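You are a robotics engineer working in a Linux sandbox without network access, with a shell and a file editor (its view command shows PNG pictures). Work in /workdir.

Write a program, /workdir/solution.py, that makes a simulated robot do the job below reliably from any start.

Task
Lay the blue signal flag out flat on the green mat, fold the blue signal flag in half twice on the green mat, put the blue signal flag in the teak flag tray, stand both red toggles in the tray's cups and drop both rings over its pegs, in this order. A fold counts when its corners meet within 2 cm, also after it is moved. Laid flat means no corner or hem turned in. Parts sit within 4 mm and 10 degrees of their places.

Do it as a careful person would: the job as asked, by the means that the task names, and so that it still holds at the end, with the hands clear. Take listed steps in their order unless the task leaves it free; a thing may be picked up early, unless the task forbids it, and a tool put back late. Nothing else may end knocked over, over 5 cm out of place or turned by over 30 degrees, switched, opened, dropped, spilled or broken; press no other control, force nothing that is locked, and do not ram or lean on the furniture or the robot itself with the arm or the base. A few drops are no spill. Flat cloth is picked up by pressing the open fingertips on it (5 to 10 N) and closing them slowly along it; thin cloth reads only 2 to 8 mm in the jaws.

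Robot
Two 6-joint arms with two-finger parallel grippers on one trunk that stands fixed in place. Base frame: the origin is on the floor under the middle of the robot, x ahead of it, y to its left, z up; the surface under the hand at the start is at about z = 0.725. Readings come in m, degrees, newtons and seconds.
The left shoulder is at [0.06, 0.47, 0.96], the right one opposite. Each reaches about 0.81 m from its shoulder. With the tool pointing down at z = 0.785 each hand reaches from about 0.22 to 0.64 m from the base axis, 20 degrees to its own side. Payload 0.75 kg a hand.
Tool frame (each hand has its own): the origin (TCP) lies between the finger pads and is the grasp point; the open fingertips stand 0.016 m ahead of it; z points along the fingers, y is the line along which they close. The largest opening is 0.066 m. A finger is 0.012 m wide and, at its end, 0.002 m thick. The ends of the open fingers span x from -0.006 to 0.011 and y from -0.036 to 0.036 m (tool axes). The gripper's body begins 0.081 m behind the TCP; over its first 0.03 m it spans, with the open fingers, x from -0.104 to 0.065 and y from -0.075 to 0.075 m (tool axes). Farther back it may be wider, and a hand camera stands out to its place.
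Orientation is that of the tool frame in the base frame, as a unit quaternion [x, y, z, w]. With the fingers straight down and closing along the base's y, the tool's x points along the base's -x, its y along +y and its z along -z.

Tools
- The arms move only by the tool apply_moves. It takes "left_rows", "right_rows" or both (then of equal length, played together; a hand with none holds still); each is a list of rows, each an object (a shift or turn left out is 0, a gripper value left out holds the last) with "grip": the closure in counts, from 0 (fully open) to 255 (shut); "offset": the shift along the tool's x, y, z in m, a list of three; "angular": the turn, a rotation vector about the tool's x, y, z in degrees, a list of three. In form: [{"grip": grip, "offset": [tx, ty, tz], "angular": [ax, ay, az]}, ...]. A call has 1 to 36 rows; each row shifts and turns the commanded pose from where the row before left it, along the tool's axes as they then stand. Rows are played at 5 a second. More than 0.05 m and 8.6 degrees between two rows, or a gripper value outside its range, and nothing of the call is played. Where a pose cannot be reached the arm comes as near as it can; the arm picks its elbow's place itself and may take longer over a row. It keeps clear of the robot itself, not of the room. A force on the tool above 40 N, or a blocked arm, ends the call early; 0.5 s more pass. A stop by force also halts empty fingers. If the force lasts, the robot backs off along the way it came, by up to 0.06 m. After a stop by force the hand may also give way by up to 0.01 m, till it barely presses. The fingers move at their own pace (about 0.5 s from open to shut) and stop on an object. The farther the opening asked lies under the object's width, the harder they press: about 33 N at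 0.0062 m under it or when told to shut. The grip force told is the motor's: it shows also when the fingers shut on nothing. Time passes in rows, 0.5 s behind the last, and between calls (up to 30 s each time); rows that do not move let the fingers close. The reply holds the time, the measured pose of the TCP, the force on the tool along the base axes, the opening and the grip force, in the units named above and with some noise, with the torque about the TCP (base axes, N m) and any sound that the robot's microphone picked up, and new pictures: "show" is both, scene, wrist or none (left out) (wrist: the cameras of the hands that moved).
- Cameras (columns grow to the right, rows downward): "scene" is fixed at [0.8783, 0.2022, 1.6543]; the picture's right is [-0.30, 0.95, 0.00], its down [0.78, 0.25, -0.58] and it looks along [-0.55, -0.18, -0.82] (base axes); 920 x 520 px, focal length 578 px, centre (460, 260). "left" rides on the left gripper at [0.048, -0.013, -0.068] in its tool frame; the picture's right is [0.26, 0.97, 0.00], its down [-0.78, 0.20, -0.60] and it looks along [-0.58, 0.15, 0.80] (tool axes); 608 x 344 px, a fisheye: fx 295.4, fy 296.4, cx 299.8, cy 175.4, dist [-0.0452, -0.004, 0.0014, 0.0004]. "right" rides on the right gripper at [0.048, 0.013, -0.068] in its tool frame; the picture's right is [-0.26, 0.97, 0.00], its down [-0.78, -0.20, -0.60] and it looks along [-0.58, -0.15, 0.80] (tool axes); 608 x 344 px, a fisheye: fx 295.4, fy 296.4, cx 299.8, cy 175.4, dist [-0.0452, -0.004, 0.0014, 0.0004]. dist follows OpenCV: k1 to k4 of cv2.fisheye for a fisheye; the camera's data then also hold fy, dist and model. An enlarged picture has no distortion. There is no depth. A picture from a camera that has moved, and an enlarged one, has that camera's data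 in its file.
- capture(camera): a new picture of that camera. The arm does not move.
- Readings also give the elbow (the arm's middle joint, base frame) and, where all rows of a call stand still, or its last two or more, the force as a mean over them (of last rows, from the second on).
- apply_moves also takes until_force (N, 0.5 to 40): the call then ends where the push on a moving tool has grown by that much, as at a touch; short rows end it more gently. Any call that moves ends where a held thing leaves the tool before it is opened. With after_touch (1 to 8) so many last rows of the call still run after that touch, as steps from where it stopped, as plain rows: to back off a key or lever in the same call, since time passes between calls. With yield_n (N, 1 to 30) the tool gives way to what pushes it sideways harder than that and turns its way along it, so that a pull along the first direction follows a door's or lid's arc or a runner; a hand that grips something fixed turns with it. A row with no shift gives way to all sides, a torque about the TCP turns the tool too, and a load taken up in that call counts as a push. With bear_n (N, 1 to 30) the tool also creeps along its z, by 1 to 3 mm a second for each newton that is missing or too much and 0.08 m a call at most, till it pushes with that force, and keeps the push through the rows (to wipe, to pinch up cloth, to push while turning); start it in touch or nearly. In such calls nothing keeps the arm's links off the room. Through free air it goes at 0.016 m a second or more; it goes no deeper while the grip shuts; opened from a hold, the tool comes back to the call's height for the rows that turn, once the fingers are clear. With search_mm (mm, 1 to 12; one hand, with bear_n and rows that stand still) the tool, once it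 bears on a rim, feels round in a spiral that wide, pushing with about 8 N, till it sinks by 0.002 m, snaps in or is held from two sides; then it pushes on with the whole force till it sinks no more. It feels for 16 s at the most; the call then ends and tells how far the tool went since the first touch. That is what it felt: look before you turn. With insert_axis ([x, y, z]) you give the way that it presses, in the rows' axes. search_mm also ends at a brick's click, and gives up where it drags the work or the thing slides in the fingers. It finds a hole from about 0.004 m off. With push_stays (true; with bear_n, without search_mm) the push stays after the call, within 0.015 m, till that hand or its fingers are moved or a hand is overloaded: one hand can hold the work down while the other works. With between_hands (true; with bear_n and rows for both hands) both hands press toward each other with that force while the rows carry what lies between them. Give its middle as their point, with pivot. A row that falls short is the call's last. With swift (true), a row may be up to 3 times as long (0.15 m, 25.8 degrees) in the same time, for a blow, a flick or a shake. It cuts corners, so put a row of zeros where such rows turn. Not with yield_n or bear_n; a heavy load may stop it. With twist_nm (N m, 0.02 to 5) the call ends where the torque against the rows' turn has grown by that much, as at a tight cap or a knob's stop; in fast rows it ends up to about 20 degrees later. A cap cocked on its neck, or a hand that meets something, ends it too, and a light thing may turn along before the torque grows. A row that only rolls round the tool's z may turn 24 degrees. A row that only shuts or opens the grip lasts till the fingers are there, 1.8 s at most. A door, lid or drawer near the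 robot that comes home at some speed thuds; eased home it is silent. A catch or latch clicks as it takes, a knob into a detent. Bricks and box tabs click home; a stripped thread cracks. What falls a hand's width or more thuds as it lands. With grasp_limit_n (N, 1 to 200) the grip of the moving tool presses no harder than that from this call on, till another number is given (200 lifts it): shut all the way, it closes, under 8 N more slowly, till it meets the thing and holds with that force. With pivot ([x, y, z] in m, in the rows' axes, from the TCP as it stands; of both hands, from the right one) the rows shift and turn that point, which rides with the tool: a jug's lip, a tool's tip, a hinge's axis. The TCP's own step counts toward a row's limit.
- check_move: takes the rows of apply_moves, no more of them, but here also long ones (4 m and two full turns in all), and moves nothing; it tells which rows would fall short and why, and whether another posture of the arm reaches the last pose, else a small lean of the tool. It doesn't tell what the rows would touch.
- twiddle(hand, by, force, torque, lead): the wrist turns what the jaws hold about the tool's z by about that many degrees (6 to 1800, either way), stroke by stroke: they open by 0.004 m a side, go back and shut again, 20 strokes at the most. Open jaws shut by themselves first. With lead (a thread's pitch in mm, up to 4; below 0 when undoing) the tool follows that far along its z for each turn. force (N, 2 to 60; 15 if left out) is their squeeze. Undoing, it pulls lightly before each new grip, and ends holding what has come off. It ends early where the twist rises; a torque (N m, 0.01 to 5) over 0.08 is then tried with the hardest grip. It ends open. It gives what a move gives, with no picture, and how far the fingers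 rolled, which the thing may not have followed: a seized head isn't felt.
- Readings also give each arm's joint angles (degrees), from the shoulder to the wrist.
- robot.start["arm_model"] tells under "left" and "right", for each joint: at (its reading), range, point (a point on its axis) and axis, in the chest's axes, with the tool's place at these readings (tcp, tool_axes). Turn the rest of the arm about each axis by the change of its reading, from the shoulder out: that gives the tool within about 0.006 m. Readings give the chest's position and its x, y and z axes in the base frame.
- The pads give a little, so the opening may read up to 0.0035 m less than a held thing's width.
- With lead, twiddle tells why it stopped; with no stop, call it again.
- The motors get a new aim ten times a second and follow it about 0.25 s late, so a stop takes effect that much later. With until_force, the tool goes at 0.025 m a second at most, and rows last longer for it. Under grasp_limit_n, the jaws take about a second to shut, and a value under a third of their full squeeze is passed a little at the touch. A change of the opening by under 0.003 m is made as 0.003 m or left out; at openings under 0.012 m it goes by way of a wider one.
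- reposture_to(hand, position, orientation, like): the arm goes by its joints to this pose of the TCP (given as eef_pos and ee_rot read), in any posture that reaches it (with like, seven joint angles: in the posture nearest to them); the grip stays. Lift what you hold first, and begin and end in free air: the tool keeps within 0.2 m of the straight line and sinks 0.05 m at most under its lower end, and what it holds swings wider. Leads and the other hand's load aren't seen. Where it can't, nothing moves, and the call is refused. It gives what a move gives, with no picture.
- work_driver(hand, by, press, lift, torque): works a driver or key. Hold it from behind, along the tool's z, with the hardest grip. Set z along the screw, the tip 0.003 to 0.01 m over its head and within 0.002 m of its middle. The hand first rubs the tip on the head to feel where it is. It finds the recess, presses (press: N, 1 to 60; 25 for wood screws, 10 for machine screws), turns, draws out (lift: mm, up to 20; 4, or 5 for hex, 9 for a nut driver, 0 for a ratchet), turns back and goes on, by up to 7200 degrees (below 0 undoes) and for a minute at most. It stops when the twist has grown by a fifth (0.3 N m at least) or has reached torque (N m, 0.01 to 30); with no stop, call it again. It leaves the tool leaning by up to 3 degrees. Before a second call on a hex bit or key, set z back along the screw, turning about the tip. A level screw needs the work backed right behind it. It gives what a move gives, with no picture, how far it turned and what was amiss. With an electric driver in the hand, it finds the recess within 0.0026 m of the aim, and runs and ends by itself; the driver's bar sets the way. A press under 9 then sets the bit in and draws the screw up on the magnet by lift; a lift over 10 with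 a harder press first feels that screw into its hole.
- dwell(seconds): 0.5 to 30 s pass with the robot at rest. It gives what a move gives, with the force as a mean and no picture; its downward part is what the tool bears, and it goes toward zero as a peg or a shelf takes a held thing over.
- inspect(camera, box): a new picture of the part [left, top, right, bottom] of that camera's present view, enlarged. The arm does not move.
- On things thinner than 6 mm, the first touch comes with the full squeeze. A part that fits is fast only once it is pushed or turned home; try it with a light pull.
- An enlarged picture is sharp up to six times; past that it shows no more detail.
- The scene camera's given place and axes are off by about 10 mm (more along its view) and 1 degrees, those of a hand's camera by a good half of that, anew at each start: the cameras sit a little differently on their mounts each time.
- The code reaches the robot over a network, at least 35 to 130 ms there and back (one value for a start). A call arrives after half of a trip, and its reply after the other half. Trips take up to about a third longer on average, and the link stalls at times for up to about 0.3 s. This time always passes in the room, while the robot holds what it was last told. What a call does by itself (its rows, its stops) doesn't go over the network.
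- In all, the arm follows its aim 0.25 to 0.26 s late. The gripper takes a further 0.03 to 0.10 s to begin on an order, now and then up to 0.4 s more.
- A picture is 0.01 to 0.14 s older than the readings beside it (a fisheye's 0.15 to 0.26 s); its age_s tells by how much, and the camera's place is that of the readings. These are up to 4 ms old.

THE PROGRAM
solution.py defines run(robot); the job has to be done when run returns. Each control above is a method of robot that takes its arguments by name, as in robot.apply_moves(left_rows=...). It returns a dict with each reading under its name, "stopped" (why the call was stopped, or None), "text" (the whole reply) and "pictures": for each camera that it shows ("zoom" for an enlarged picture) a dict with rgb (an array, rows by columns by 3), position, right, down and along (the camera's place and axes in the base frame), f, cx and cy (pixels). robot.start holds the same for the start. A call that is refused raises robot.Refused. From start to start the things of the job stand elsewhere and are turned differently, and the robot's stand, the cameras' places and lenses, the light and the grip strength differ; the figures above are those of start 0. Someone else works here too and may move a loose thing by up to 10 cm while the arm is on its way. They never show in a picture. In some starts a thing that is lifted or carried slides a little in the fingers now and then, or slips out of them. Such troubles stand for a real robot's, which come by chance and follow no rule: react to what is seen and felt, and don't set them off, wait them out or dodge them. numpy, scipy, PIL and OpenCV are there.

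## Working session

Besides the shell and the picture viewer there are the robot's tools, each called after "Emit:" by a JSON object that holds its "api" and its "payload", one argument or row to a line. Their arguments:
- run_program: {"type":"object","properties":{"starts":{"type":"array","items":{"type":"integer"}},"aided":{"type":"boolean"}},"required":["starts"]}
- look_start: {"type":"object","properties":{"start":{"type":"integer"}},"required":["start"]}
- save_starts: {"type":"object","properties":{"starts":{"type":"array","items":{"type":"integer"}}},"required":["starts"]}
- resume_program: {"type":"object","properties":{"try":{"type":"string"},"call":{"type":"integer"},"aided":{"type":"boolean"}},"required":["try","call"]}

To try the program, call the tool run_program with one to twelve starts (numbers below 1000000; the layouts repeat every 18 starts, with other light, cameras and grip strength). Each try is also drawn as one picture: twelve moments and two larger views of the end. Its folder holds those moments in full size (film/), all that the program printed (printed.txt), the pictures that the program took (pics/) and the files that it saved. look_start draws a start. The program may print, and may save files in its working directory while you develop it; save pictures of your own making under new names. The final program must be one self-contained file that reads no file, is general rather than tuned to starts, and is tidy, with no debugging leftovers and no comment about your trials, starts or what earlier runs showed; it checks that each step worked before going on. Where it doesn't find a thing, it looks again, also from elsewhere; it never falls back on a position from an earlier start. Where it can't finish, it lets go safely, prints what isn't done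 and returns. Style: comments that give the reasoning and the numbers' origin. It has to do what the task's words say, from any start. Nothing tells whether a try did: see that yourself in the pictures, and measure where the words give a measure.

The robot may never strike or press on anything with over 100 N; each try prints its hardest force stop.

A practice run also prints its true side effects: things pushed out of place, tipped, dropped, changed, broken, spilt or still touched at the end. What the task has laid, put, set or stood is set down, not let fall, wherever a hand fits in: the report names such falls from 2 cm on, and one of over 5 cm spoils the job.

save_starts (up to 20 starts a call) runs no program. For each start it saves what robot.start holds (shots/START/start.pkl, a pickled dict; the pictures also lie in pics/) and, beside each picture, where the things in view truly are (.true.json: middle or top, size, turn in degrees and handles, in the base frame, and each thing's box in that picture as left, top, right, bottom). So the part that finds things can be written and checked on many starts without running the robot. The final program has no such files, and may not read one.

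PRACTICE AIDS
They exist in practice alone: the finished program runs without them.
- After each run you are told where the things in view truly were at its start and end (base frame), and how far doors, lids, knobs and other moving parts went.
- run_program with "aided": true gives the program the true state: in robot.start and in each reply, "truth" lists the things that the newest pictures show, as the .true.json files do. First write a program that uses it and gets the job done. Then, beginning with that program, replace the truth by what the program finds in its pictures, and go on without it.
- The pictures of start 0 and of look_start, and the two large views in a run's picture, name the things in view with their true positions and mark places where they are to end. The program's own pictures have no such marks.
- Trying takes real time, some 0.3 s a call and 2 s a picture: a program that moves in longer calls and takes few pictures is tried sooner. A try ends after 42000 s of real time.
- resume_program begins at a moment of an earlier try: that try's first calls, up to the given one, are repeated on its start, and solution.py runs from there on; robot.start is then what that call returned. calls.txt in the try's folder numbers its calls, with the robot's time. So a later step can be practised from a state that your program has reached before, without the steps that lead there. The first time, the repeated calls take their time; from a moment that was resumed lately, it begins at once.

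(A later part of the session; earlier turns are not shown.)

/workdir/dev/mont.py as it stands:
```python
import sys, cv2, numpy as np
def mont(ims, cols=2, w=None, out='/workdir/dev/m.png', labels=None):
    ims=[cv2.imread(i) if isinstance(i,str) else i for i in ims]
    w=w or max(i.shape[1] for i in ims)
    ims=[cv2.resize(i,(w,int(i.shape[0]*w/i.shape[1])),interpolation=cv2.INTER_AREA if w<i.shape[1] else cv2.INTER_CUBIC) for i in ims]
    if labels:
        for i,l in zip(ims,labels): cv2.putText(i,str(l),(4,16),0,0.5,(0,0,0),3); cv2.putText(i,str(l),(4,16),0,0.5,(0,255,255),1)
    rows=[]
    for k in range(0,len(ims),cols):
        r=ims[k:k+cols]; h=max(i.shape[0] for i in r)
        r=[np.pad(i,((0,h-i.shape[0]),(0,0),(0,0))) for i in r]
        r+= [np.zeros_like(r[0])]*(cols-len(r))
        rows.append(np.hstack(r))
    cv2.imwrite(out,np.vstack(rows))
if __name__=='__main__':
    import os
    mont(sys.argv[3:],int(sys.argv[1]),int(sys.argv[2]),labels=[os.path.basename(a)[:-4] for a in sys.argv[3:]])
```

```bash
cd /workdir && cat src/25_clear.py src/40_touch.py src/50_tray.py src/90_run.py
```

```text
# ---------------------------------------------------------------- reach and clearance

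REACH = 0.588                          # the longest stretch of an arm that still leaves it nimble
PLATFORM = np.array([0.18, 0.835])     # front and top of the robot's own platform, as pictured
# The hand as boxes (low corner, high corner) in tool axes, measured in pictures:
# rail, body and wrist, stalk, the box on it, and the camera.
HAND_BOXES = np.array([
    [[-0.028, -0.076, -0.100], [0.028, 0.076, -0.074]],
    [[-0.030, -0.028, -0.225], [0.030, 0.028, -0.074]],
    [[-0.070, -0.020, -0.140], [-0.030, 0.020, -0.100]],
    [[-0.110, -0.026, -0.138], [-0.064, 0.026, -0.094]],
    [[0.028, -0.026, -0.094], [0.063, 0.026, -0.066]]])
BODY_POINTS = np.array([low + share * (high - low) for low, high in HAND_BOXES
                        for share in itertools.product(np.linspace(0, 1, 4), repeat=3)])


def platform_gap(T):
    p = apply(T, BODY_POINTS)
    return np.maximum(p[:, 0] - PLATFORM[0], p[:, 2] - PLATFORM[1]).min()


def hand_gap(A, B):
    """The least distance between the bodies of two hands."""
    def one_way(T):
        p = apply(T, BODY_POINTS)[:, None]
        out = np.maximum(HAND_BOXES[:, 0] - p, p - HAND_BOXES[:, 1])
        return np.linalg.norm(np.maximum(out, 0), axis=-1).min()
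    return min(one_way(inverse(A) @ B), one_way(inverse(B) @ A))
# ---------------------------------------------------------------- handling cloth

def tilted(R, way, degrees):
    """Tool axes turned so that the top of the hand leans the given way."""
    return turn(np.cross(UP, way) * np.radians(degrees)) @ R


def leaning(arm, points, yaw, least=0):
    """Tool axes that lean toward the bearing yaw just enough for the fingertips to reach the points."""
    return attitude(yaw, first_good(range(least, 38, 2), lambda lean: all(
        arm.stretch(tips_at(point, attitude(yaw, lean))) < REACH - 0.005 for point in points)))


def rolled(T, angle):
    """The pose with the line between its fingertips so many radians off level."""
    axis = unit(np.cross(T[:3, 1], UP))
    return tips_at(tips_of(T), turn(axis * (angle - np.arcsin(T[2, 1]))) @ T[:3, :3])


def resting(T):
    """The pose raised so that the lowest edge of leaning fingertips is where their middle was."""
    return shifted(T, -UP * min(x * T[2, 0] for x in (-0.0035, 0.0085)))


def press(rig, goals, force, openings, clear):
    """Set the fingertips down on their goals, aiming from so far above, and bear on them."""
    goals = {arm: resting(T) for arm, T in goals.items()}
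    rig.move(lifted(goals, clear + 0.02), 0.2, jaws=openings)
    rig.home_in(goals, (clear + 0.008, clear))
    rig.move(lifted(goals, 0.0005), 0.04, free=False)
    bear(rig, list(goals), force)


def bear(rig, arms, force):
    """Push straight down until each hand feels this force."""
    asked = {arm: force for arm in arms}
    for _ in range(4):
        rig.run({arm: [arm.joints] * 2 for arm in arms}, rest=1,
                push={arm: -UP * f for arm, f in asked.items()})
        # On the way down the joints' friction adds about 2 N to the reading.
        felt = {arm: arm.force[2] - 2.0 for arm in arms}
        if all(-0.2 < f / force - 1 < 0.7 for f in felt.values()):
            return
        asked = {arm: np.clip(asked[arm] + 0.5 * (force - felt[arm]), 0.6 * force, 1.6 * force)
                 for arm in arms}


def let_up(rig, arms):
    """Take the push off first, so that the fingertips rise without plucking at the cloth."""
    rig.run({arm: [arm.joints] * 2 for arm in arms}, push={arm: -UP for arm in arms})
    rig.move({arm: [shifted(arm.pose, UP * h) for h in (0.004, 0.008, 0.035)] for arm in arms}, 0.1)


def levelling(arm, slope):
    """The command that gives the line between the fingertips this slope, by the wrist alone."""
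    T, axes, _ = arm.chain(arm.joints + arm.offsets)
    step = np.linalg.solve(axes[3:].T, (slope - np.arcsin(T[2, 1])) * unit(np.cross(T[:3, 1], UP)))
    lead = step + STICTION[3:] * np.clip(step / 0.003, -1, 1)
    return np.r_[arm.command[:3], (arm.joints + arm.bend(arm.joints, arm.push))[3:] + lead]


def stroke(rig, goals, force, stages):
    """Slide the bearing fingertips through stages of openings; each stage lists those of its rows.

    Half a degree of slope would lift one fingertip off the cloth, so it is
    corrected between the stages.
    """
    slopes = {arm: np.arcsin(T[2, 1]) for arm, T in goals.items()}
    for stage in zip(*(stages[arm] for arm in goals)):
        for _ in range(3):
            reply = rig.play({arm: [levelling(arm, slopes[arm])] * len(stage[0]) for arm in goals},
                             {arm: 255 * (1 - np.array(w) / JAW) for arm, w in zip(goals, stage)})
            dbg('stroke', rig, goals, slopes)
            if not reply["stopped"]:
                break
            # Cloth that creeps under the pads can read as a slip, which ends the call and the push.
            for arm in goals:
                arm.push = np.zeros(3)
            stage = [w[-1:] for w in stage]
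            bear(rig, list(goals), force)


def pinch(rig, goals, force, opening, slowly=False):
    """Shut the bearing fingers; a ridge of cloth rises between them."""
    stages = [[opening], [opening - 0.006], [opening - 0.013], [opening / 2 - 0.0025], [0, 0]]
    if slowly:
        # The gripper takes no smaller steps than 3 mm, and none at all under 12 mm.
        stages = [[opening]] + np.array_split(np.arange(opening, 0.012, -0.0033)[1:], 4) + [[0, 0, 0]]
    stroke(rig, goals, force, {arm: stages for arm in goals})


def has_cloth(arms):
    """Empty jaws read no opening at all, a ridge of this cloth 1.5 mm and more."""
    return all(arm.width > 0.0006 for arm in arms)


def dipped(T, way, dip, opening):
    """The pose with the fingertip on the given side lower than the other one by dip."""
    return rolled(T, -dip / opening * np.sign(T[:3, 1] @ way))


def drag(rig, goals, force):
    """Slide the bearing fingertips to new places; the cloth goes with them."""
    def to_go(arm):
        return (tips_of(goals[arm]) - tips_of(arm.pose)) * [1, 1, 0]
    # The cloth's friction on the mat is about half of the push.
    ways = {arm: to_go(arm) / (np.linalg.norm(to_go(arm)) + 0.004) for arm in goals}
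    if rig.move({arm: tips_at(tips_of(arm.pose) + to_go(arm) - 0.01 * ways[arm], T[:3, :3])
                 for arm, T in goals.items()}, 0.05,
                push={arm: force * (0.5 * ways[arm] - UP) for arm in goals})["stopped"]:
        return
    dbg('aim', rig, goals)
    # The soft arms run on or lag by some millimetres, so the rest of the way is measured.
    steps = {arm: arm.solve(shifted(arm.pose, to_go(arm)), arm.joints + arm.offsets)[0]
             - arm.offsets - arm.joints for arm in goals}
    rig.play({arm: [arm.command + share * steps[arm] for share in (0.5, 1)] for arm in goals})
    dbg('aim', rig, goals)
# ---------------------------------------------------------------- moving the tray

def resting_place(arm):
    """Out of the other hand's way and out of the scene camera's view of the mat."""
    return tips_at([0.29, arm.side * 0.36, TABLE + 0.16], attitude(0, 0))


def retire(rig, arms):
    away = {arm: resting_place(arm) for arm in arms
            if np.linalg.norm((arm.pose - resting_place(arm))[:3, 3]) > 0.02}
    if away:
        rig.travel(away)


def lookout(arm, target, distance, yaw, lean=0.0):
    """The pose from which the hand camera sees the target just clear of the fingertips."""
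    sight = unit([-0.30, arm.side * 0.12, 0.95])
    for tilt in range(0, 40, 3):
        R = tilted(attitude(yaw, lean), -heading(arm.outward(target)), tilt)
        T = frame(R, target - R @ (sight * distance + [0.048, -arm.side * 0.013, -0.068]))
        if arm.stretch(T) < REACH - 0.02:
            break
    return T


class TrayKeeper:
    """Knows where the tray is, slides it aside for the work and brings it back afterwards."""

    def __init__(self, rig):
        self.rig, self.tray = rig, None
        self.moved = np.zeros(3)       # by the robot; what others do to it is theirs to answer for

    def find(self, closely=True):
        """Look for the tray afresh, and refine what the scene camera shows by the right hand's."""
        rig, arm = self.rig, self.rig.right
        scene = rig.look(rig.scene)
        tray = rough_tray(scene) or self.tray
        if tray is None or closely:
            places = [(0.4, -0.33), (0.4, -0.45)] if tray is None else [tray.world([-0.03, 0, 0])] * 2
            for place, yaw in zip(places, (0, 60)):
                view = rig.peer({arm: lookout(arm, at(place, TABLE), 0.3, yaw, -5)}, jaws={arm: JAW})[arm]
                dbg('keep', rig, 'tray', view)
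                guesses = filter(None, (tray, self.tray, rough_tray(view)))
                found = next(filter(None, (guess.seen(views) for guess in guesses
                                           for views in ([scene, view], [view]))), None)
                if found:
                    break
            else:
                raise Trouble("the tray is not to be found")
            tray = found
        self.tray = tray
        dbg('tray', rig, tray)
        return tray

    def slide(self, change):
        """Take the tray by its right wall and change its place (x, y, turn) by so much."""
        rig, arm = self.rig, self.rig.right
        for _ in range(3):
            before = self.tray
            grasps = [tips_at(tray.world([0.02, -0.122, 0.016]), attitude(tray.yaw))
                      for tray in (before, Tray(before.place + change))]
            rig.travel({arm: shifted(grasps[0], UP * 0.03)}, jaws={arm: 0.03})
            rig.move({arm: grasps[0]}, 0.06)
            rig.hold([arm], 3, jaws={arm: 0})
            dbg('arm', rig, 'wall', arm)
            # The wall is 6 mm thick.
            if arm.width > 0.002:
                rig.move({arm: grasps[1]}, 0.07)
            dbg('arm', rig, 'slid', arm)
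            rig.hold([arm], 2, jaws={arm: 0.024})
            self.tray = Tray(before.place + change)
            done = self.find().place - before.place
            self.moved, change = self.moved + done, change - done
            if np.linalg.norm(change[:2]) < 0.018 and abs(change[2]) < np.radians(12):
                return
        raise Trouble("the tray does not slide as it should")

    def make_room(self, near, right):
        """Clear the flag's place, given by its near and right hems, and the way to the pegs."""
        corners = self.tray.world(Tray.BODY)
        rim = np.linspace(corners[:, None], corners[None], 12).reshape(-1, 3)
        # Beside the near corners the tilted right hand needs 75 mm, elsewhere 30 mm do.
        gaps = np.where(rim[:, 0] < near + 0.13, 0.075, 0.03)
        aside = min(0.0, np.min(right - gaps - rim[:, 1]))
        # Over a peg the hand camera has to stay 25 mm clear of the robot's platform.
        sockets = self.tray.world(np.vstack([Tray.CUPS, Tray.PEGS]))
        ahead = max(0.0, PLATFORM[0] + 0.088 - sockets[:, 0].min())
        if np.hypot(ahead, aside) > 0.008:
            self.slide(np.array([ahead, aside - 0.005 * (aside < 0), 0.0]))

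    def put_back(self):
        if np.linalg.norm(self.moved[:2]) > 0.025 or abs(self.moved[2]) > np.radians(15):
            self.find()
            self.slide(-self.moved)
# ---------------------------------------------------------------- the job

STEPS = ["lay the flag flat and fold it twice", "put the flag in the tray", "stand the toggles in the cups",
         "drop the rings over the pegs", "slide the tray back to its place"]


def job(rig):
    """Do the steps in their order; yields after each one that has been seen to hold."""
    mat, keeper = calibrate(rig), TrayKeeper(rig)
    dbg('calibrated', rig, mat)
    mover, places = PartMover(rig, keeper), [(Toggle, Tray.CUPS), (Ring, Tray.PEGS)]
    middle = fold_flag(rig, mat, keeper)
    yield
    stow_flag(rig, keeper, middle)
    dbg('shape', rig, 'STOWED')
    yield
    for kind, sockets in places:
        mover.stow(kind, sockets)
        yield
    keeper.put_back()
    # The parts are looked at once more after that ride, and put right if need be.
    for kind, sockets in places:
        mover.stow(kind, sockets)
    keeper.put_back()
    dbg('shape', rig, 'END')
    yield


def let_go_safely(rig):
    """Lower whatever a hand still holds until it touches, open, and take both hands clear."""
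    for arm in rig.arms:
        if arm.grip > 250 and arm.width > 0.0006:
            down = at(tips_of(arm.pose), TABLE + 0.003) - tips_of(arm.pose)
            rig.move({arm: shifted(arm.pose, down)}, 0.05, free=False, until_force=8)
            rig.hold([arm], 2, jaws={arm: min(arm.width + 0.012, JAW)})
    retire(rig, rig.arms)


def run(robot):
    rig, undone = Rig(robot), list(STEPS)
    try:
        for _ in job(rig):
            undone.pop(0)
    except (Trouble, robot.Refused) as trouble:
        print(f"Stopped: {trouble}.")
    print("Not done: " + "; ".join(undone) + "." if undone else "All done.")
    let_go_safely(rig)
```

```bash
cd /workdir && cat src/70_parts.py; cat dev/devtools.py dev/e_flag.py dev/full.py dev/build.py
```

```text
# ---------------------------------------------------------------- stowing toggles and rings

# Only the left hand reaches the loose parts and only the right one the tray, so
# each part is passed on by this place on the mat.
HANDOVER = np.array([0.31, 0.0, TABLE])
# A lying toggle is taken along the first bearing with the fingers leaning back, and stood
# up along the second with them leaning forward: the hand stays 28 mm off the table both times.
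LYING_YAW, LYING_LEAN, RAISING_YAW = -45, -35, 120


def nimble(arm, T):
    return arm.stretch(T) < REACH and platform_gap(T) > 0.012 and arm.posture(T) is not None


def standing(held, yaw, bottom):
    """The tool pose that stands a held part, given in tool axes, upright on this point."""
    R = attitude(yaw)
    R = turn(unit(np.cross(R @ held.axis, -UP)) * np.radians(held.tilt)) @ R
    return frame(R, bottom + UP * held.HALF - R @ held.centre)


class PartMover:
    """Finds the toggles and rings and brings them to their cups and pegs."""

    def __init__(self, rig, keeper):
        self.rig, self.keeper = rig, keeper
        self.filled, self.misses, self.last = [], 0, None

    def arm_for(self, point):
        """The arm that works at this place; the other one gets out of its way."""
        arm = self.rig.right if point[1] < 0.04 else self.rig.left
        retire(self.rig, [self.rig.other(arm)])
        return arm

    def guesses(self, kind):
        """Places where such a part may be: where it just was, then by the scene camera, then by the hands'."""
        rig, half = self.rig, np.array([0.19, 0.22])
        if self.last is not None:
            yield kind(self.last)
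        retire(rig, rig.arms)
        scene = rig.look(rig.scene)
        # The mat comes first, so that the hand-over place is free for the next part.
        for middle in ([0.4, 0.0], [0.4, 0.38], [0.4, -0.38]):
            view = rig.close_up(rig.scene, scene, box_corners(at(middle - half, TABLE), at(middle + half, TABLE)))
            dbg('keep', rig, 'zone', view)
            yield from kind.candidates(view, middle, half)
        for y, x in itertools.product((0.32, 0.54, 0.08, -0.16, -0.4), (0.32, 0.52)):
            arm = self.arm_for([x, y])
            view = rig.peer({arm: lookout(arm, at([x, y], TABLE), 0.26, arm.outward([x, y]))}, jaws={arm: JAW})[arm]
            dbg('keep', rig, 'sweep', view)
            yield from kind.candidates(view, [x, y], 0.15)

    def is_loose(self, part):
        return all(np.linalg.norm((part.centre - self.keeper.tray.world(socket))[:2]) > 0.022
                   for socket in self.filled)

    def examine(self, guess):
        """The part near this guess from close by, with the picture that shows it; or None."""
        rig, arm = self.rig, self.arm_for(guess.centre)
        pose = lookout(arm, guess.centre, 0.19, arm.outward(guess.centre))
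        if arm.posture(pose) is None or platform_gap(pose) < 0.012:
            return None
        view = rig.peer({arm: pose}, jaws={arm: JAW})[arm]
        dbg('keep', rig, 'look', view)
        for rough in list(filter(self.is_loose, guess.candidates(view, guess.centre, 0.05)))[:2]:
            zoom = rig.close_up(arm, view, box_corners(rough.centre - 0.03, rough.centre + 0.03))
            part = rough.fitted(zoom)
            dbg('part', rig, 'lookz', part, zoom)
            if part:
                return part, zoom
        return None

    def search(self, kind):
        for _ in range(2):
            for guess in filter(self.is_loose, self.guesses(kind)):
                found = self.examine(guess)
                if found:
                    return found
        raise Trouble(f"a {kind.NAME} is not to be found")

    def grasps(self, arm, part, view):
        """Tool poses that take the part across its level diameter, the best first."""
        ways = []
        if part.tilt < 12:
            # The fingertips need free ground, which shows no edges.
            plan = Plan(view, part.centre, 0.03, part.centre[2] + part.GRIP, 0.0005)
            clutter = np.linalg.norm(slopes(plan.rgb, 1.5), axis=(2, 3))
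            for turned in range(-120, 121, 20):
                R = attitude(arm.outward(part.centre) + turned)
                x, y = np.moveaxis(np.abs((plan.points - part.centre) @ R[:, :2]), -1, 0)
                cost = clutter[(x < 0.008) & (np.abs(y - part.WIDTH / 2 - 0.007) < 0.005)].mean()
                # The hand leans only where it has to: away from the platform, or toward a far part.
                ways += [(cost + 1e-4 * abs(turned) + 2e-3 * abs(lean), R @ turn([0, -np.radians(lean), 0]), part.GRIP)
                         for lean in (0, -7, 7, -14, 14, -21, 21)]
        else:
            for yaw, sign in ((bearing(part.axis), -1), (bearing(-part.axis), 1)):
                turned = abs(wrapped(yaw - arm.outward(part.centre))) / 180
                ways.append((2 + turned, attitude(yaw), 0.0))
                if part.tilt < 45:
                    ways.append((turned, attitude(yaw, sign * min(part.tilt, 33)), part.GRIP))
                elif np.linalg.norm(part.centre - HANDOVER) < 0.05 and abs(wrapped(yaw - LYING_YAW)) < 25:
                    ways.append((0, attitude(yaw, LYING_LEAN), -sign * part.GRIP))
        # The middle of the pads lies 2.5 mm toward the camera from the tool's axis.
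        poses = [tips_at(part.centre + shift * part.axis + R @ [-0.0025, 0, part.BITE], R)
                 for _, R, shift in sorted(ways, key=lambda way: way[0])]
        return list(itertools.islice((T for T in poses if nimble(arm, T)), 8))

    def grips(self, arm, part):
        """Whether the jaws read this part's width, less the 1.5 mm that the pads give."""
        return abs(arm.width + 0.0015 - part.WIDTH) < 0.003

    def pick(self, arm, part, view):
        """Take the part; returns it in tool axes, or None with the hand open and clear."""
        rig, grasps = self.rig, self.grasps(arm, part, view)
        if not grasps:
            raise Trouble(f"a {part.NAME} lies out of reach")
        # After a miss the hand comes another way, and opens less so that it fits into a gap.
        grasp, opening = grasps[2 * (self.misses // 2) % len(grasps)], part.WIDTH + (0.015, 0.008)[self.misses % 2]
        view = rig.peer({arm: shifted(grasp, -0.04 * grasp[:3, 2])}, 0.06, jaws={arm: opening})[arm]
        zoom = rig.close_up(arm, view, part.surround(0.008))
        fresh = part.fitted(zoom, known=True)
        dbg('part', rig, 'hoverz', fresh, zoom)
        if fresh is None:
            return None
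        grasp = shifted(grasp, fresh.centre - part.centre)
        rig.home_in({arm: grasp}, (0.02, 0.009, 0.0))
        dbg('goal', rig, 'grasp', arm, grasp)
        if tips_of(arm.pose)[2] < tips_of(grasp)[2] + 0.003:
            rig.hold([arm], 3, jaws={arm: 0})
            dbg('arm', rig, 'shut', arm)
            if self.grips(arm, part):
                self.misses = 0
                return fresh.moved(inverse(arm.pose))
        self.misses += 1
        self.let_go(arm, opening)
        return None

    def let_go(self, arm, opening):
        self.rig.hold([arm], 2, jaws={arm: opening})
        self.rig.move({arm: [shifted(arm.pose, UP * h) for h in (0.012, 0.045)]}, 0.08)

    def carry(self, arm, held, pose, clearance):
        """Bring the held part to a pose with its bottom so high, and measure it in the jaws there.

        Returns it and the camera's picture; a part that has slipped out is None.
        """
        rig = self.rig
        below = tips_of(arm.pose)[2] - held.moved(arm.pose).points()[:, 2].min()
        view = rig.peer({arm: pose}, clearance + max(below, 0.0 if held.tilt < 30 else 0.02))[arm]
        fresh = None
        if self.grips(arm, held):
            part = held.moved(arm.pose)
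            zoom = rig.close_up(arm, view, part.surround(0.008))
            fresh = part.fitted(zoom, known=True) or part
            dbg('part', rig, 'heldz', fresh, zoom)
        dbg('arm', rig, 'carried', arm)
        return fresh and fresh.moved(inverse(arm.pose)), view

    def set_down(self, arm, held):
        """Stand the held part on the hand-over place, or lay it there if it is held crosswise."""
        def goal():
            if held.tilt < 25:
                return standing(held, arm.outward(HANDOVER), HANDOVER)
            if arm is self.rig.right and held.RED and held.tilt < 65 and abs(bearing(held.axis)) < 20:
                return standing(held, RAISING_YAW, HANDOVER)
            R = attitude(LYING_YAW)
            return frame(R, HANDOVER - at(R @ held.centre, (held.points() @ R[2]).min()))
        opening, self.last = held.WIDTH + 0.012, HANDOVER + UP * held.HALF
        held, _ = self.carry(arm, held, shifted(goal(), UP * 0.025), 0.032)
        if held and not self.rig.reply["stopped"]:
            self.rig.home_in({arm: goal()}, (0.014, 0.006, 0.0005))
            dbg('goal', self.rig, 'down', arm, goal())
        self.let_go(arm, opening)

    def enter(self, held, mouth):
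        """Lower the held part from the pose at its socket's mouth to its seat; tells whether it went in."""
        rig, arm = self.rig, self.rig.right
        for _ in range(3):
            rig.move({arm: shifted(mouth, UP * 0.018)}, 0.1)
            rig.home_in({arm: mouth}, (0.011, 0.006, 0.0015))
            dbg('goal', rig, 'mouth', arm, mouth)
            if np.linalg.norm((arm.pose - mouth)[:2, 3]) < held.PLAY:
                break
        for depth in (0.0035, 0.007):
            rig.move({arm: shifted(mouth, -UP * depth)}, 0.04, free=False)
            dbg('goal', rig, 'in', arm, mouth)
            if arm.force[2] > 8:
                rig.move({arm: shifted(mouth, UP * 0.012)}, 0.06)
                return False
        bottom = held.moved(arm.pose).centre[2] - held.HALF
        rig.move({arm: shifted(arm.pose, UP * (TABLE + held.SEAT - bottom))}, 0.04)
        dbg('goal', rig, 'seat', arm, mouth)
        return True

    def insert(self, held, socket):
        """Put the part that the right hand holds into its cup or over its peg, or else set it down."""
        rig, arm, tray = self.rig, self.rig.right, self.keeper.tray
        expected, ahead, opening = tray.world(socket), heading(tray.yaw), held.WIDTH + 0.009
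        # What is measured is least sure along the camera's view, so further attempts aim to either side.
        for shift in (0.0, -0.0013, 0.0013):
            # The part waits 22 mm beyond the socket, where it does not hide it.
            hover = standing(held, tray.yaw, at(expected + 0.022 * ahead, TABLE + held.CARRY))
            held, view = self.carry(arm, held, hover, held.CARRY)
            if held is None:
                break
            zoom = rig.close_up(arm, view, box_corners(expected - 0.022, expected + 0.022))
            top = held.SOCKET(expected).fitted(zoom)
            dbg('keep', rig, 'socketz', zoom)
            dbg('log', 'socket off', top and mm(top.centre - expected), 'held', mm(held.centre), round(held.tilt))
            if top is None or held.tilt > 15:
                return self.set_down(arm, held)
            if self.enter(held, standing(held, tray.yaw, top.centre + shift * ahead)):
                break
        else:
            return self.set_down(arm, held)
        self.let_go(arm, opening)

    def bring(self, kind, socket):
        """Take one loose part, by way of the hand-over place, to this socket."""
        for _ in range(10):
            part, view = self.search(kind)
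            arm, self.last = self.arm_for(part.centre), part.centre
            held = self.pick(arm, part, view)
            if held and arm is self.rig.right and held.tilt < 15:
                self.last = None
                return self.insert(held, socket)
            if held:
                self.set_down(arm, held)

    def vacant(self, kind, sockets):
        """Those of the sockets that hold no such part within 4 mm and 10 degrees, by a fresh look."""
        rig, arm = self.rig, self.arm_for(HANDOVER)
        tray, vacant, self.filled = self.keeper.find(), [], []
        view = rig.peer({arm: lookout(arm, tray.world(sockets).mean(0), 0.19, tray.yaw)})[arm]
        for socket in sockets:
            seat = kind(at(tray.world(socket), TABLE + Tray.SEATS + kind.HALF))
            zoom = rig.close_up(arm, view, seat.surround(0.012))
            part = seat.fitted(zoom, known=True)
            dbg('part', rig, 'seatz', part, zoom)
            # A part that is not in its place stands at least 21 mm beside it or 13 mm too high.
            if part and part.tilt < 10 and np.all(np.abs(part.centre - seat.centre) < [0.012, 0.012, 0.008]):
                self.filled.append(socket)
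            else:
                vacant.append(socket)
        return vacant

    def stow(self, kind, sockets):
        for _ in range(8):
            vacant = self.vacant(kind, sockets)
            if not vacant:
                return
            self.keeper.make_room(HANDOVER[0], HANDOVER[1] - 0.06)
            self.bring(kind, vacant[0])
        raise Trouble(f"a {kind.NAME} does not go into its place")
import pickle, os, time, traceback
np.set_printoptions(suppress=True,linewidth=200,precision=4)
_f=open("log.txt","w")
def log(*a):
    _f.write(" ".join(str(i) for i in a)+"\n"); _f.flush()
def thing(r,name): return [t for t in r.get('truth',[]) if t['name']==name]
def logflag(rig,tag=''):
    f=thing(rig.reply,'blue signal flag')
    if f: f=f[0]; log('   flag',tag,f['own_corners'],'open',f['lies_open'],'top',f['top_z'])
    return f
def logarm(rig,tag,goals=None):
    for a in goals or rig.arms:
        log(f"{tag:9s}{a.name[0]} t{rig.reply['t']:.1f} tip",tips_of(a.pose).round(4),'err',((tips_of(a.pose)-tips_of(goals[a]))*1000).round(1) if goals else '','F',a.force,'w',a.width,rig.reply[a.name+'_grasp_force'],rig.reply['stopped'] or '')
def save_cal(rig,mat,name='cal.pkl'):
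    pickle.dump(dict(bal=[c.balance for c in [rig.scene]+rig.arms],mat=mat.place,scene=rig.scene.mount,arms={a.name:(a.offsets,a.mount,a.command,a.grip) for a in rig.arms}),open(name,'wb'))
def load_cal(rig,name,cmd=False):
    d=pickle.load(open(name,'rb')); rig.scene.mount=d['scene']
    for c,b in zip([rig.scene]+rig.arms,d['bal']): c.balance=b
    for a in rig.arms:
        a.offsets,a.mount=d['arms'][a.name][:2]
        if cmd: a.command,a.grip=d['arms'][a.name][2:]
    return Mat(*d['mat'])

_n=[0]
def snap(rig,tag,c=(0.42,0.02),half=0.26,z=TABLE):
    P=rig.scene_view.pixels(np.array([[c[0]+a*half*0.8,c[1]+b*half,z] for a in(-1,1) for b in(-1,1)]))
    v=rig.look(rig.scene,np.r_[np.maximum(P.min(0),0),np.minimum(P.max(0),[919,519])])
    keep(v,tag); return v
def keep(v,tag):
    _n[0]+=1; cv2.imwrite(f's{_n[0]:02d}_{tag}.jpg',np.clip(v.rgb[...,::-1],0,255).astype(np.uint8))
START=int(os.getcwd().split('start')[-1].split('_')[0])
VIEWS=[]; DEV=dict(off=np.zeros(2))
def pack(v): return dict(rgb=np.clip(v.rgb,0,255).astype(np.uint8),focal=v.focal,centre=v.centre,dist=v.dist,pose=v.pose,who=v.owner.name,tool=getattr(v.owner,'pose',None),width=getattr(v.owner,'width',None))
def mm(x): return (np.asarray(x)*1000).round().astype(int).tolist()
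def truth(rig,name='blue signal flag'):
    if rig.reply.get('truth'): DEV['truth']=rig.reply['truth']
    return [t for t in DEV.get('truth',[]) if t['name']==name]
def true_corners(rig):
    f=truth(rig); return np.array(f[0]['own_corners'])+np.r_[DEV['off'],0] if f else None
def dbg(kind,*a):
    if kind=='log': return log('  ',*a)
    if kind=='reach':
        e=np.linalg.norm(tips_of(a[0].chain(a[2])[0])-tips_of(a[1]))
        if e>0.002: log('   UNREACHED',a[0].name,mm(e),mm(tips_of(a[1])),np.degrees(a[2]).round())
        return
    rig=a[0]; t=f"t{rig.reply['t']:.0f}"
    if kind=='state':
        C=true_corners(rig); s=''
        if C is not None:
            f=truth(rig)[0]; D=np.linalg.norm(C[:,None]-C,axis=2)*1000
            s=f"C {mm(C-UP*TABLE)} d03 {D[0,3]:.0f} d12 {D[1,2]:.0f} MAX {D.max():.0f} open {f['lies_open']} top {f['top_z']}".replace(', ',',')
        log(f"S {a[1]:8s}",t,*[f"{x.name[0]}{mm(tips_of(x.pose)-UP*TABLE)}w{x.width*1000:.1f}".replace(', ',',') for x in a[2]],s,(rig.reply['stopped'] or '')[:50])
    elif kind=='stroke': log('     stroke',*[f"{x.name[0]} {np.degrees(np.arcsin(x.pose[2,1])-a[2][x]):.2f} z{(tips_of(x.pose)[2]-TABLE)*1000:.1f} F{x.force[2]:.0f} w{x.width*1000:.1f} |" for x in a[1]],(rig.reply['stopped'] or '')[:50])
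    elif kind=='keep':
        truth(rig)
        for v in a[2:]: keep(v,a[1]+v.owner.name[0]); VIEWS.append((a[1],pack(v),DEV.get('truth'),DEV['off']))
    elif kind=='zoom': dbg('keep',rig,a[1],rig.look(a[2],(120,0,480,220)))
    elif kind=='wrist': dbg('keep',rig,a[1],rig.look(a[2]))
    elif kind=='corners':
        C=true_corners(rig)
        log('   V',a[1],*[None if c is None else mm((c.point-(0 if C is None else C[i]))[:2]) for i,c in enumerate(a[2])])
    elif kind=='upper':
        C=true_corners(rig); arm,c,g=a[1:]; i=0 if c.inward[1]<0 else 1
        log('   V upper',arm.name[0],None if g is None else mm(g),'' if C is None else f"true {mm([(C[3-i]-c.point)@c.along,(C[3-i]-c.point)@c.inward])} corner err {mm((c.point-C[i])[:2])}")
    elif kind=='tray':
        T=truth(rig,'teak flag tray'); log('   V tray',t,mm(a[1].place[:2]),round(a[1].yaw,1),'' if not T else f"err {mm(a[1].place[:2]-T[0]['centre'][:2]-DEV['off'])} {a[1].yaw-T[0]['yaw']-90:.1f}")
    elif kind=='arm': x=a[2]; log(f"   A {a[1]:8s}",t,x.name[0],((tips_of(x.pose)-UP*TABLE)*1000).round(1),f"w{x.width*1000:.1f}",'F',x.force,(rig.reply['stopped'] or '')[:60],*a[3:])
    elif kind=='goal': x=a[2]; log(f"   G {a[1]:8s}",t,x.name[0],'off',((tips_of(x.pose)-tips_of(a[3]))*1000).round(1),'rot',round(np.degrees(np.linalg.norm(rotvec(x.pose[:3,:3].T@a[3][:3,:3]))),1),'F',x.force,(rig.reply['stopped'] or '')[:60])
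    elif kind=='part':
        dbg('keep',rig,a[1],a[3]); p=a[2]; T=truth(rig,'flag toggle')+truth(rig,'halyard ring'); s=''
        if p and T:
            q=min(T,key=lambda q:np.linalg.norm(q['centre']-p.centre)); s=f"err {((p.centre-q['centre']-np.r_[DEV['off'],0])*1000).round(1)} {q['name'][-6:]} tilt {q['tilt']}"
        log('   P',a[1],t,*([p.NAME,mm(p.centre-TABLE*UP),f'tilt {p.tilt:.0f}'] if p else ['NONE']),s)
    elif kind in globals(): globals()[kind](*a)
def begin(robot):
    """fresh start or resumed try"""
    path=f'/workdir/dev/cal/{START}.pkl'
    if robot.start['t']>1:
        s0=pickle.load(open('/workdir/shots/0/start.pkl','rb'))
        for k in ('arm_model','chest axes','chest position'): robot.start.setdefault(k,s0[k])
    rig=Rig(robot)
    if os.path.exists(path) and (robot.start['t']>1 or DEV.get('cached',True)):
        mat=load_cal(rig,path)
        for x in rig.arms: x.grip=255*(1-x.width/JAW)
    else:
        mat=calibrate(rig); save_cal(rig,mat)
    import json
    T=json.load(open(f'/workdir/shots/{START%18}/pics/000_scene.true.json'))['things']
    DEV['off']=mat.place[:2]-[t for t in T if t['name']=='green mat'][0]['top'][:2]
    return rig,mat
def guarded(f):
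    def run(robot):
        try: f(robot)
        except Trouble as e: log('TROUBLE',e); print('TROUBLE',e)
        except Exception: log(traceback.format_exc()); print('CRASH')
        finally: pickle.dump(VIEWS,open('views.pkl','wb'))
    return run
def fresh(rig):
    if not rig.reply.get('truth'):
        r=rig.robot.capture(camera='scene')
        if r.get('truth'): DEV['truth']=r['truth']
    return true_corners(rig)
def aim(rig,goals): log('   aim',*[f"{a.name[0]}{((tips_of(a.pose)-tips_of(T))*1000).round(1)}" for a,T in goals.items()])
def pinched(rig):
    C=fresh(rig)
    if C is not None: log('PINCH',*[f"{a.name[0]} w{a.width*1000:.1f} d {mm([tips_of(a.pose)[0]-C[i,0], C[3-i,0]-tips_of(a.pose)[0]])}" for i,a in enumerate(rig.arms)])
def aim2(rig,arm,T):
    C=true_corners(rig); log('   aim2',arm.name[0],((tips_of(arm.pose)-tips_of(T))*1000).round(1),round(wrapped(bearing(arm.pose[:3,1])-bearing(T[:3,1])),1),*([] if C is None else ['vs truth y',mm(tips_of(arm.pose)[1]-C[:,1].mean()),'yaw',round(wrapped(bearing(arm.pose[:3,1])-bearing(C[0]+C[3]-C[1]-C[2])),1)]))
def pairs(rig, tag):
    C=fresh(rig)
    if C is None: return
    f = truth(rig)[0]
    log(f"P {tag:7s} t{rig.reply['t']:.0f} L short/in/z", mm([C[0,0]-C[3,0], C[0,1]-C[3,1]]), mm(C[[0,3],2]-TABLE), 'R', mm([C[1,0]-C[2,0], C[2,1]-C[1,1]]), mm(C[[1,2],2]-TABLE), 'at', mm(C[0,:2]), mm(C[1,:2]), f['lies_open'], f['top_z'])
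def shape(rig, tag):
    C=fresh(rig)
    if C is None: return
    f = truth(rig)[0]; D = np.linalg.norm(C[:, None] - C, axis=2) * 1000; H=np.linalg.norm((C[:, None] - C)[...,:2], axis=2) * 1000; m = C.mean(0) * [1, 1, 0] + TABLE * UP
    log(f"Q {tag:7s} t{rig.reply['t']:.0f} MAX {D.max():.0f} H {H.max():.0f} at {mm(m[:2])} {mm(C - m)} top {f['top_z']}".replace(', ', ','), *[f"w{a.width*1000:.1f}" for a in rig.arms], (rig.reply['stopped'] or '')[:60])
ORDER=[216,217,218,219,220,221,222,223,224,228,230,232]
def grip(rig,arms): log('   grip',*[f"{a.name[0]} w{a.width*1000:.1f} {rig.reply[a.name+'_grasp_force']}" for a in arms])
def tips(rig,near,found):
    C=true_corners(rig)
    if found is None: return log('   tips NONE near',mm(near[:2]))
    T,u=found; m=T.mean(0) if C is None else C.mean(0)
    log('   tips',mm((T-m)[:,:2]),'spread',mm(np.linalg.norm(T[:,None]-T,axis=2).max()),'way',round(bearing(u)),'near off',mm((near-m)[:2]),'' if C is None else f"true {mm((C-m)[:,:2])}")
def calibrated(rig,mat):
    import json
    T=json.load(open(f'/workdir/shots/{START%18}/pics/000_scene.true.json'))['things']
    DEV['off']=mat.place[:2]-[t for t in T if t['name']=='green mat'][0]['top'][:2]
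    save_cal(rig,mat); log('CAL',rig.reply['t'],'mat',mm(mat.place[:2]),'off',mm(DEV['off']))
STARTS=[235,236,237,239,241,243,244,245,246,248,249,251]
@guarded
def run(robot):
    rig,mat=begin(robot)
    k=STARTS.index(START) if START in STARTS else 0
    GATHER[0]=(0.065,0.044)[(k//2)%2]; log('GATHER',GATHER)
    keeper=TrayKeeper(rig)
    middle=fold_flag(rig,mat,keeper)
    stow_flag(rig,keeper,middle)
    shape(rig,'STOWED')
run=guarded(run)
"""build.py [experiment.py ...]: solution.py = src/*.py (+ dev helpers + experiment); without arguments dbg() lines are dropped"""
import sys,glob,re
s='\n\n'.join(open(f).read() for f in sorted(glob.glob('/workdir/src/*.py')))
clean=re.sub(r'(?m)^ *dbg\(.*\n','',s)
open('/workdir/dev/sol.py','w').write(clean)
if len(sys.argv)>1: s+='\n\n'+open('/workdir/dev/devtools.py').read()+'\n\n'+'\n\n'.join(open(f).read() for f in sys.argv[1:])
else: s=clean
open('/workdir/solution.py','w').write(s)
compile(s,'solution.py','exec')
```

```bash
cd /workdir && ls | head -30; ls tries 2>/dev/null | tail -30; cat /tmp/ed.py; cat /tmp/td.py; cat dev/tp.py
```

```text
dev
pics
runs
shots
solution.py
src
src_old
src_old2
src_old3
src_old4
src_old5
src_old6
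start0
def sub(path, old, new, count=1):
    s=open(path).read()
    assert s.count(old)>=1, (path, old[:60])
    open(path,'w').write(s.replace(old,new,count))
def cut(path, start, end, new=''):
    s=open(path).read(); i=s.index(start); j=s.index(end,i) if end else len(s)
    open(path,'w').write(s[:i]+new+s[j:])
import sys
exec(open('/workdir/dev/tp.py').read())
out_=[]; show=sys.argv[2:]; 
for run in sys.argv[1].split(','):
  cnt={}
  for st,tag,v,d,T,off in load(run,['tips']):
    if v.dist is not None: continue
    k=cnt[st]=cnt.get(st,-1)+1
    f=[t for t in T if t['name']=='blue signal flag'][0]; C=np.array(f['own_corners'])+off; m=C.mean(0)
    out=unit((m-np.array(f['centre'])-off)*[1,1,0]); near=at(m,TABLE+(0.006 if m[1]<-0.22 else 0))
    W,B=loose_corners(v,near,out); A=np.array(W+B)
    H=np.linalg.norm((C[:,None]-C)[...,:2],axis=2).max(); S=np.linalg.norm(A[:,None]-A,axis=2).max() if len(A) else -1
    err=[min(np.linalg.norm((p-C)[:,:2],axis=1)) for p in A]
    flag='BAD' if len(A) and max(err)>0.008 else 'under' if S<H-0.008 else ''
    print(run,f'{st}:{k}',d['who'][0],round(bearing(out)),'H',mm(H),'S',mm(S),'W',mm([(p-m)[:2] for p in W]),'B',mm([(p-m)[:2] for p in B]),'true',mm(C-at(m,TABLE)),flag)
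    if f'{run}:{st}:{k}' in show:
        im=np.clip(v.rgb[...,::-1],0,255).astype(np.uint8).copy(); s=600/im.shape[1]; im=cv2.resize(im,None,fx=s,fy=s,interpolation=cv2.INTER_AREA)
        for i,p in enumerate(v.pixels(C)*s): cv2.circle(im,tuple(int(x) for x in p),2,(0,0,255),-1); cv2.putText(im,str(i),(int(p[0])+4,int(p[1])-4),0,0.45,(0,0,255),1)
        for p in A: cv2.circle(im,tuple(int(x) for x in v.pixels(p+UP*0.005)*s),6,(0,255,255),1)
        cv2.putText(im,f'{run}:{st}:{k} {d["who"]}',(5,15),0,0.5,(0,255,255),1); out_.append(im)
if out_:
  H=max(i.shape[0] for i in out_); out=[cv2.copyMakeBorder(i,0,H-i.shape[0],0,0,0) for i in out_]
  while len(out)%3: out.append(out[0]*0)
  cv2.imwrite('/workdir/dev/m.png',np.vstack([np.hstack(out[i:i+3]) for i in range(0,len(out),3)]))
import sys,glob,pickle,time,re,json; sys.path.insert(0,'/workdir/dev')
from mont import mont
exec('\n\n'.join(open(f).read() for f in sorted(glob.glob('/workdir/src/*.py'))))
NOTE=[]
def dbg(kind,*a):
    if kind=='log': NOTE.append(' '.join(map(str,a)).replace('np.float64',''))
def note():
    s='; '.join(NOTE); NOTE.clear(); return s
def mk(d):
    v=View.__new__(View); v.rgb=d['rgb'].astype(np.float32); v.focal=d['focal']; v.centre=d['centre']; v.dist=d['dist']; v.pose=d['pose']; v.eye=v.pose[:3,3]; return v
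np.set_printoptions(suppress=True,linewidth=200,precision=3)
def mm(x): return (np.asarray(x)*1000).round().astype(int).tolist()
def load(run,tags):
    for d in sorted(glob.glob(f'/workdir/runs/{run}_start*' if len(run)==3 else f'/workdir/runs/{run}')):
        for tag,v,T,off in pickle.load(open(d+'/views.pkl','rb')):
            if tag in tags: yield int(d.split('start')[-1]),tag,mk(v),v,T,np.r_[off,0]
def things(T,name,off): return [(np.array(t['centre'])+off,t) for t in T if t['name']==name]
```

```bash
cd /workdir && grep -v stroke runs/054_start249/log.txt | cut -c1-220 | head -70; echo; for d in runs/054_start*; do echo $d $(grep -c '^S flat' $d/log.txt); grep '   short' $d/log.txt | tr '\n' ';' | cut -c1-300; echo; done
```

```text
GATHER [0.044]
   V tray t4 [368, -395] -15.3 err [-7, 1] -1.3
   A wall     t8 r [ 352.7 -515.5   13.6] w5.7 F [1.  1.1 1.2] 
   A slid     t10 r [ 387.6 -586.6   14.4] w6.0 F [-4.2  2.8 -1.4] 
   V tray t14 [406, -469] -15.1 err [-5, -1] -0.1
   V outer [0, 0] [-2, 4] [-3, 1] [-2, 2]
   V exact [-2, 1] [-1, 3] [-1, -1] [12, 28]
   short [8, 128, 2, 183] [126, 153] False
S flat=False t19 C [[282,86,0],[273,-168,11],[573,-160,0],[577,35,2]] d03 299 d12 300 MAX 381 open 0.63 top 0.755 
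   aim l[-2.  -4.4  2. ] r[-3.4  5.1  3. ]
   aim l[-0.4 -1.7  2. ] r[-0.6  0.4  3.2]
   V outer [1, 2] [-2, 4] [-1, 2] [6, -1]
   V exact [24, 18] [0, 3] [0, -1] [-7, 5]
   short [38, 63, 67, 48] [44, 41] False
S flat=False t36 C [[306,124,0],[292,-193,13],[526,-206,0],[569,124,11]] d03 263 d12 235 MAX 421 open 0.73 top 0.755 
   aim l[ 2.8 -2.8  2. ] r[-1.4  6.6  3.4]
   aim l[-0.2  0.1  2.1] r[-0.8  2.8  3.5]
   V outer [1, 1] [-1, 3] [-1, 1] [3, -2]
   V exact [23, 29] [-5, -22] [1, 17] [1, 28]
   short [80, 104, 109, 52] [50, 38] False
S flat=False t50 C [[302,109,0],[296,-166,10],[485,-206,0],[526,120,12]] d03 225 d12 193 MAX 367 open 0.54 top 0.755 
   aim l[ 2.3 -7.7  2.1] r[5.3 6.4 3.6]
   aim l[-2.4 -0.6  2.1] r[-2.3  2.1  3.9]
   V outer [1, 1] [-1, 3] [-1, 0] [3, -1]
   V exact [16, 23] [-1, -21] [-17, 23] [-37, 23]
   short [104, 94, 126, 48] [47, 48] False
S flat=False t65 C [[297,116,0],[297,-170,10],[469,-204,1],[497,126,13]] d03 201 d12 176 MAX 363 open 0.47 top 0.754 
   aim l[3.9 0.2 2. ] r[3.8 2.6 3.7]
   aim l[0.1 0.6 2.2] r[-0.7 -0.8  3.9]
   V outer [1, 1] [-2, 3] [-2, 1] [-2, 4]
   V exact [25, 25] [-1, 1] [-10, 23] [-38, 22]
   short [115, 82, 131, 40] [55, 44] False
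S flat=False t79 C [[291,115,1],[294,-183,11],[463,-206,1],[485,129,10]] d03 195 d12 171 MAX 366 open 0.47 top 0.756 
   aim l[10.8  3.6  0.1] r[-16.    5.9   0.2]
   aim l[ 6.8  2.7 -0.5] r[-0.1  2.5  0.1]
   V outer [3, -19] [-6, 7] [-3, -2] [-21, 22]
   V exact [18, 7] [-9, 5] None [-63, 32]
   short [128, 178, 51, 91] [151, 65] False
S flat=False t103 C [[298,43,1],[331,-182,16],[579,-191,0],[493,52,10]] d03 195 d12 249 MAX 366 open 0.38 top 0.752 
   aim l[-2.7 -9.9  1.1] r[4.  3.7 3.5]
   aim l[-3.4 -2.1  1.1] r[-0.8 -0.6  3.5]
   V outer [0, 2] [29, 2] [-3, -4] [-14, 27]
   V exact [17, 6] None None [-33, 32]
   short [133, 201, 105, 74] [198, 67] False
S flat=False t118 C [[321,35,0],[314,-140,22],[517,-233,2],[506,39,4]] d03 185 d12 224 MAX 332 open 0.33 top 0.755 
   aim l[ 3.  -5.5  1.9] r[ 7.7 -8.6  2.9]
   aim l[-0.5  1.2  1.9] r[ 0.2 -4.1  2.8]
   V outer [1, 0] [86, -50] [-2, -1] [-14, 28]
   V exact [-4, -2] None None [-19, 44]
   short [143, 43, 252, 27] [43, 11] False
S flat=False t134 C [[283,148,0],[314,-116,21],[445,-191,2],[461,131,3]] d03 179 d12 152 MAX 376 open 0.36 top 0.751 
   aim l[6.3 3.  2.6] r[-4.9 -2.1 16.4]
   aim l[ 0.4 -0.6  2.2] r[ 0.  -0.3 15. ]
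   V outer [2, 1] [14, 21] [-3, -2] [-13, 28]
   V exact [1, 0] None None [-19, 41]
   short [143, 131, 152, 26] [132, 13] True
S flat=False t162 C [[283,148,0],[314,-116,21],[445,-191,2],[461,131,3]] d03 179 d12 152 MAX 376 open 0.36 top 0.751 
   aim l[ 41.9 -29.5  14.8] r[-68.6  46.2   1.3]
   aim l[-43.4  50.5 -30.4] r[ -5.5 -10.2  14.2]
TROUBLE the flag does not lie flat

runs/054_start235 2
   short [9, 128, 2, 181] [121, 153] False;   short [1, 6, 0, 17] [6, 10] True;

runs/054_start236 4
   short [9, 128, 0, 182] [121, 154] False;   short [3, 16, -2, 13] [15, 7] False;   short [5, 12, -1, 12] [11, 8] False;   short [9, 12, -1, 6] [11, 2] True;

runs/054_start237 2
   short [9, 127, 2, 181] [123, 153] False;   short [0, 7, 0, 17] [7, 9] True;

runs/054_start239 2
   short [9, 128, 2, 182] [122, 153] False;   short [3, 15, 1, 11] [14, 3] True;

runs/054_start241 2
   short [10, 130, 3, 184] [127, 156] False;   short [0, 18, -3, 5] [17, 0] True;

runs/054_start243 2
   short [9, 129, 1, 182] [122, 154] False;   short [1, 15, -1, 10] [14, 3] True;

runs/054_start244 2
   short [9, 128, 2, 180] [127, 153] False;   short [-1, 12, 0, 18] [12, 10] True;

runs/054_start245 2
   short [9, 128, 1, 182] [127, 155] False;   short [5, 10, 3, 24] [10, 17] True;

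runs/054_start246 2
   short [8, 128, 2, 181] [122, 153] False;   short [3, 12, 0, 21] [12, 12] True;

runs/054_start248 2
   short [8, 126, 1, 182] [121, 154] False;   short [1, 10, 1, 6] [11, 1] True;

runs/054_start249 9
   short [8, 128, 2, 183] [126, 153] False;   short [38, 63, 67, 48] [44, 41] False;   short [80, 104, 109, 52] [50, 38] False;   short [104, 94, 126, 48] [47, 48] False;   short [115, 82, 131, 40] [55, 44] False;   short [128, 178, 51, 91] [151, 65] False;   short [133, 201, 105, 74] [198, 67] Fals

runs/054_start251 2
   short [9, 127, 0, 181] [128, 179] True;   short [-1, 14, -1, 16] [13, 9] True;
```

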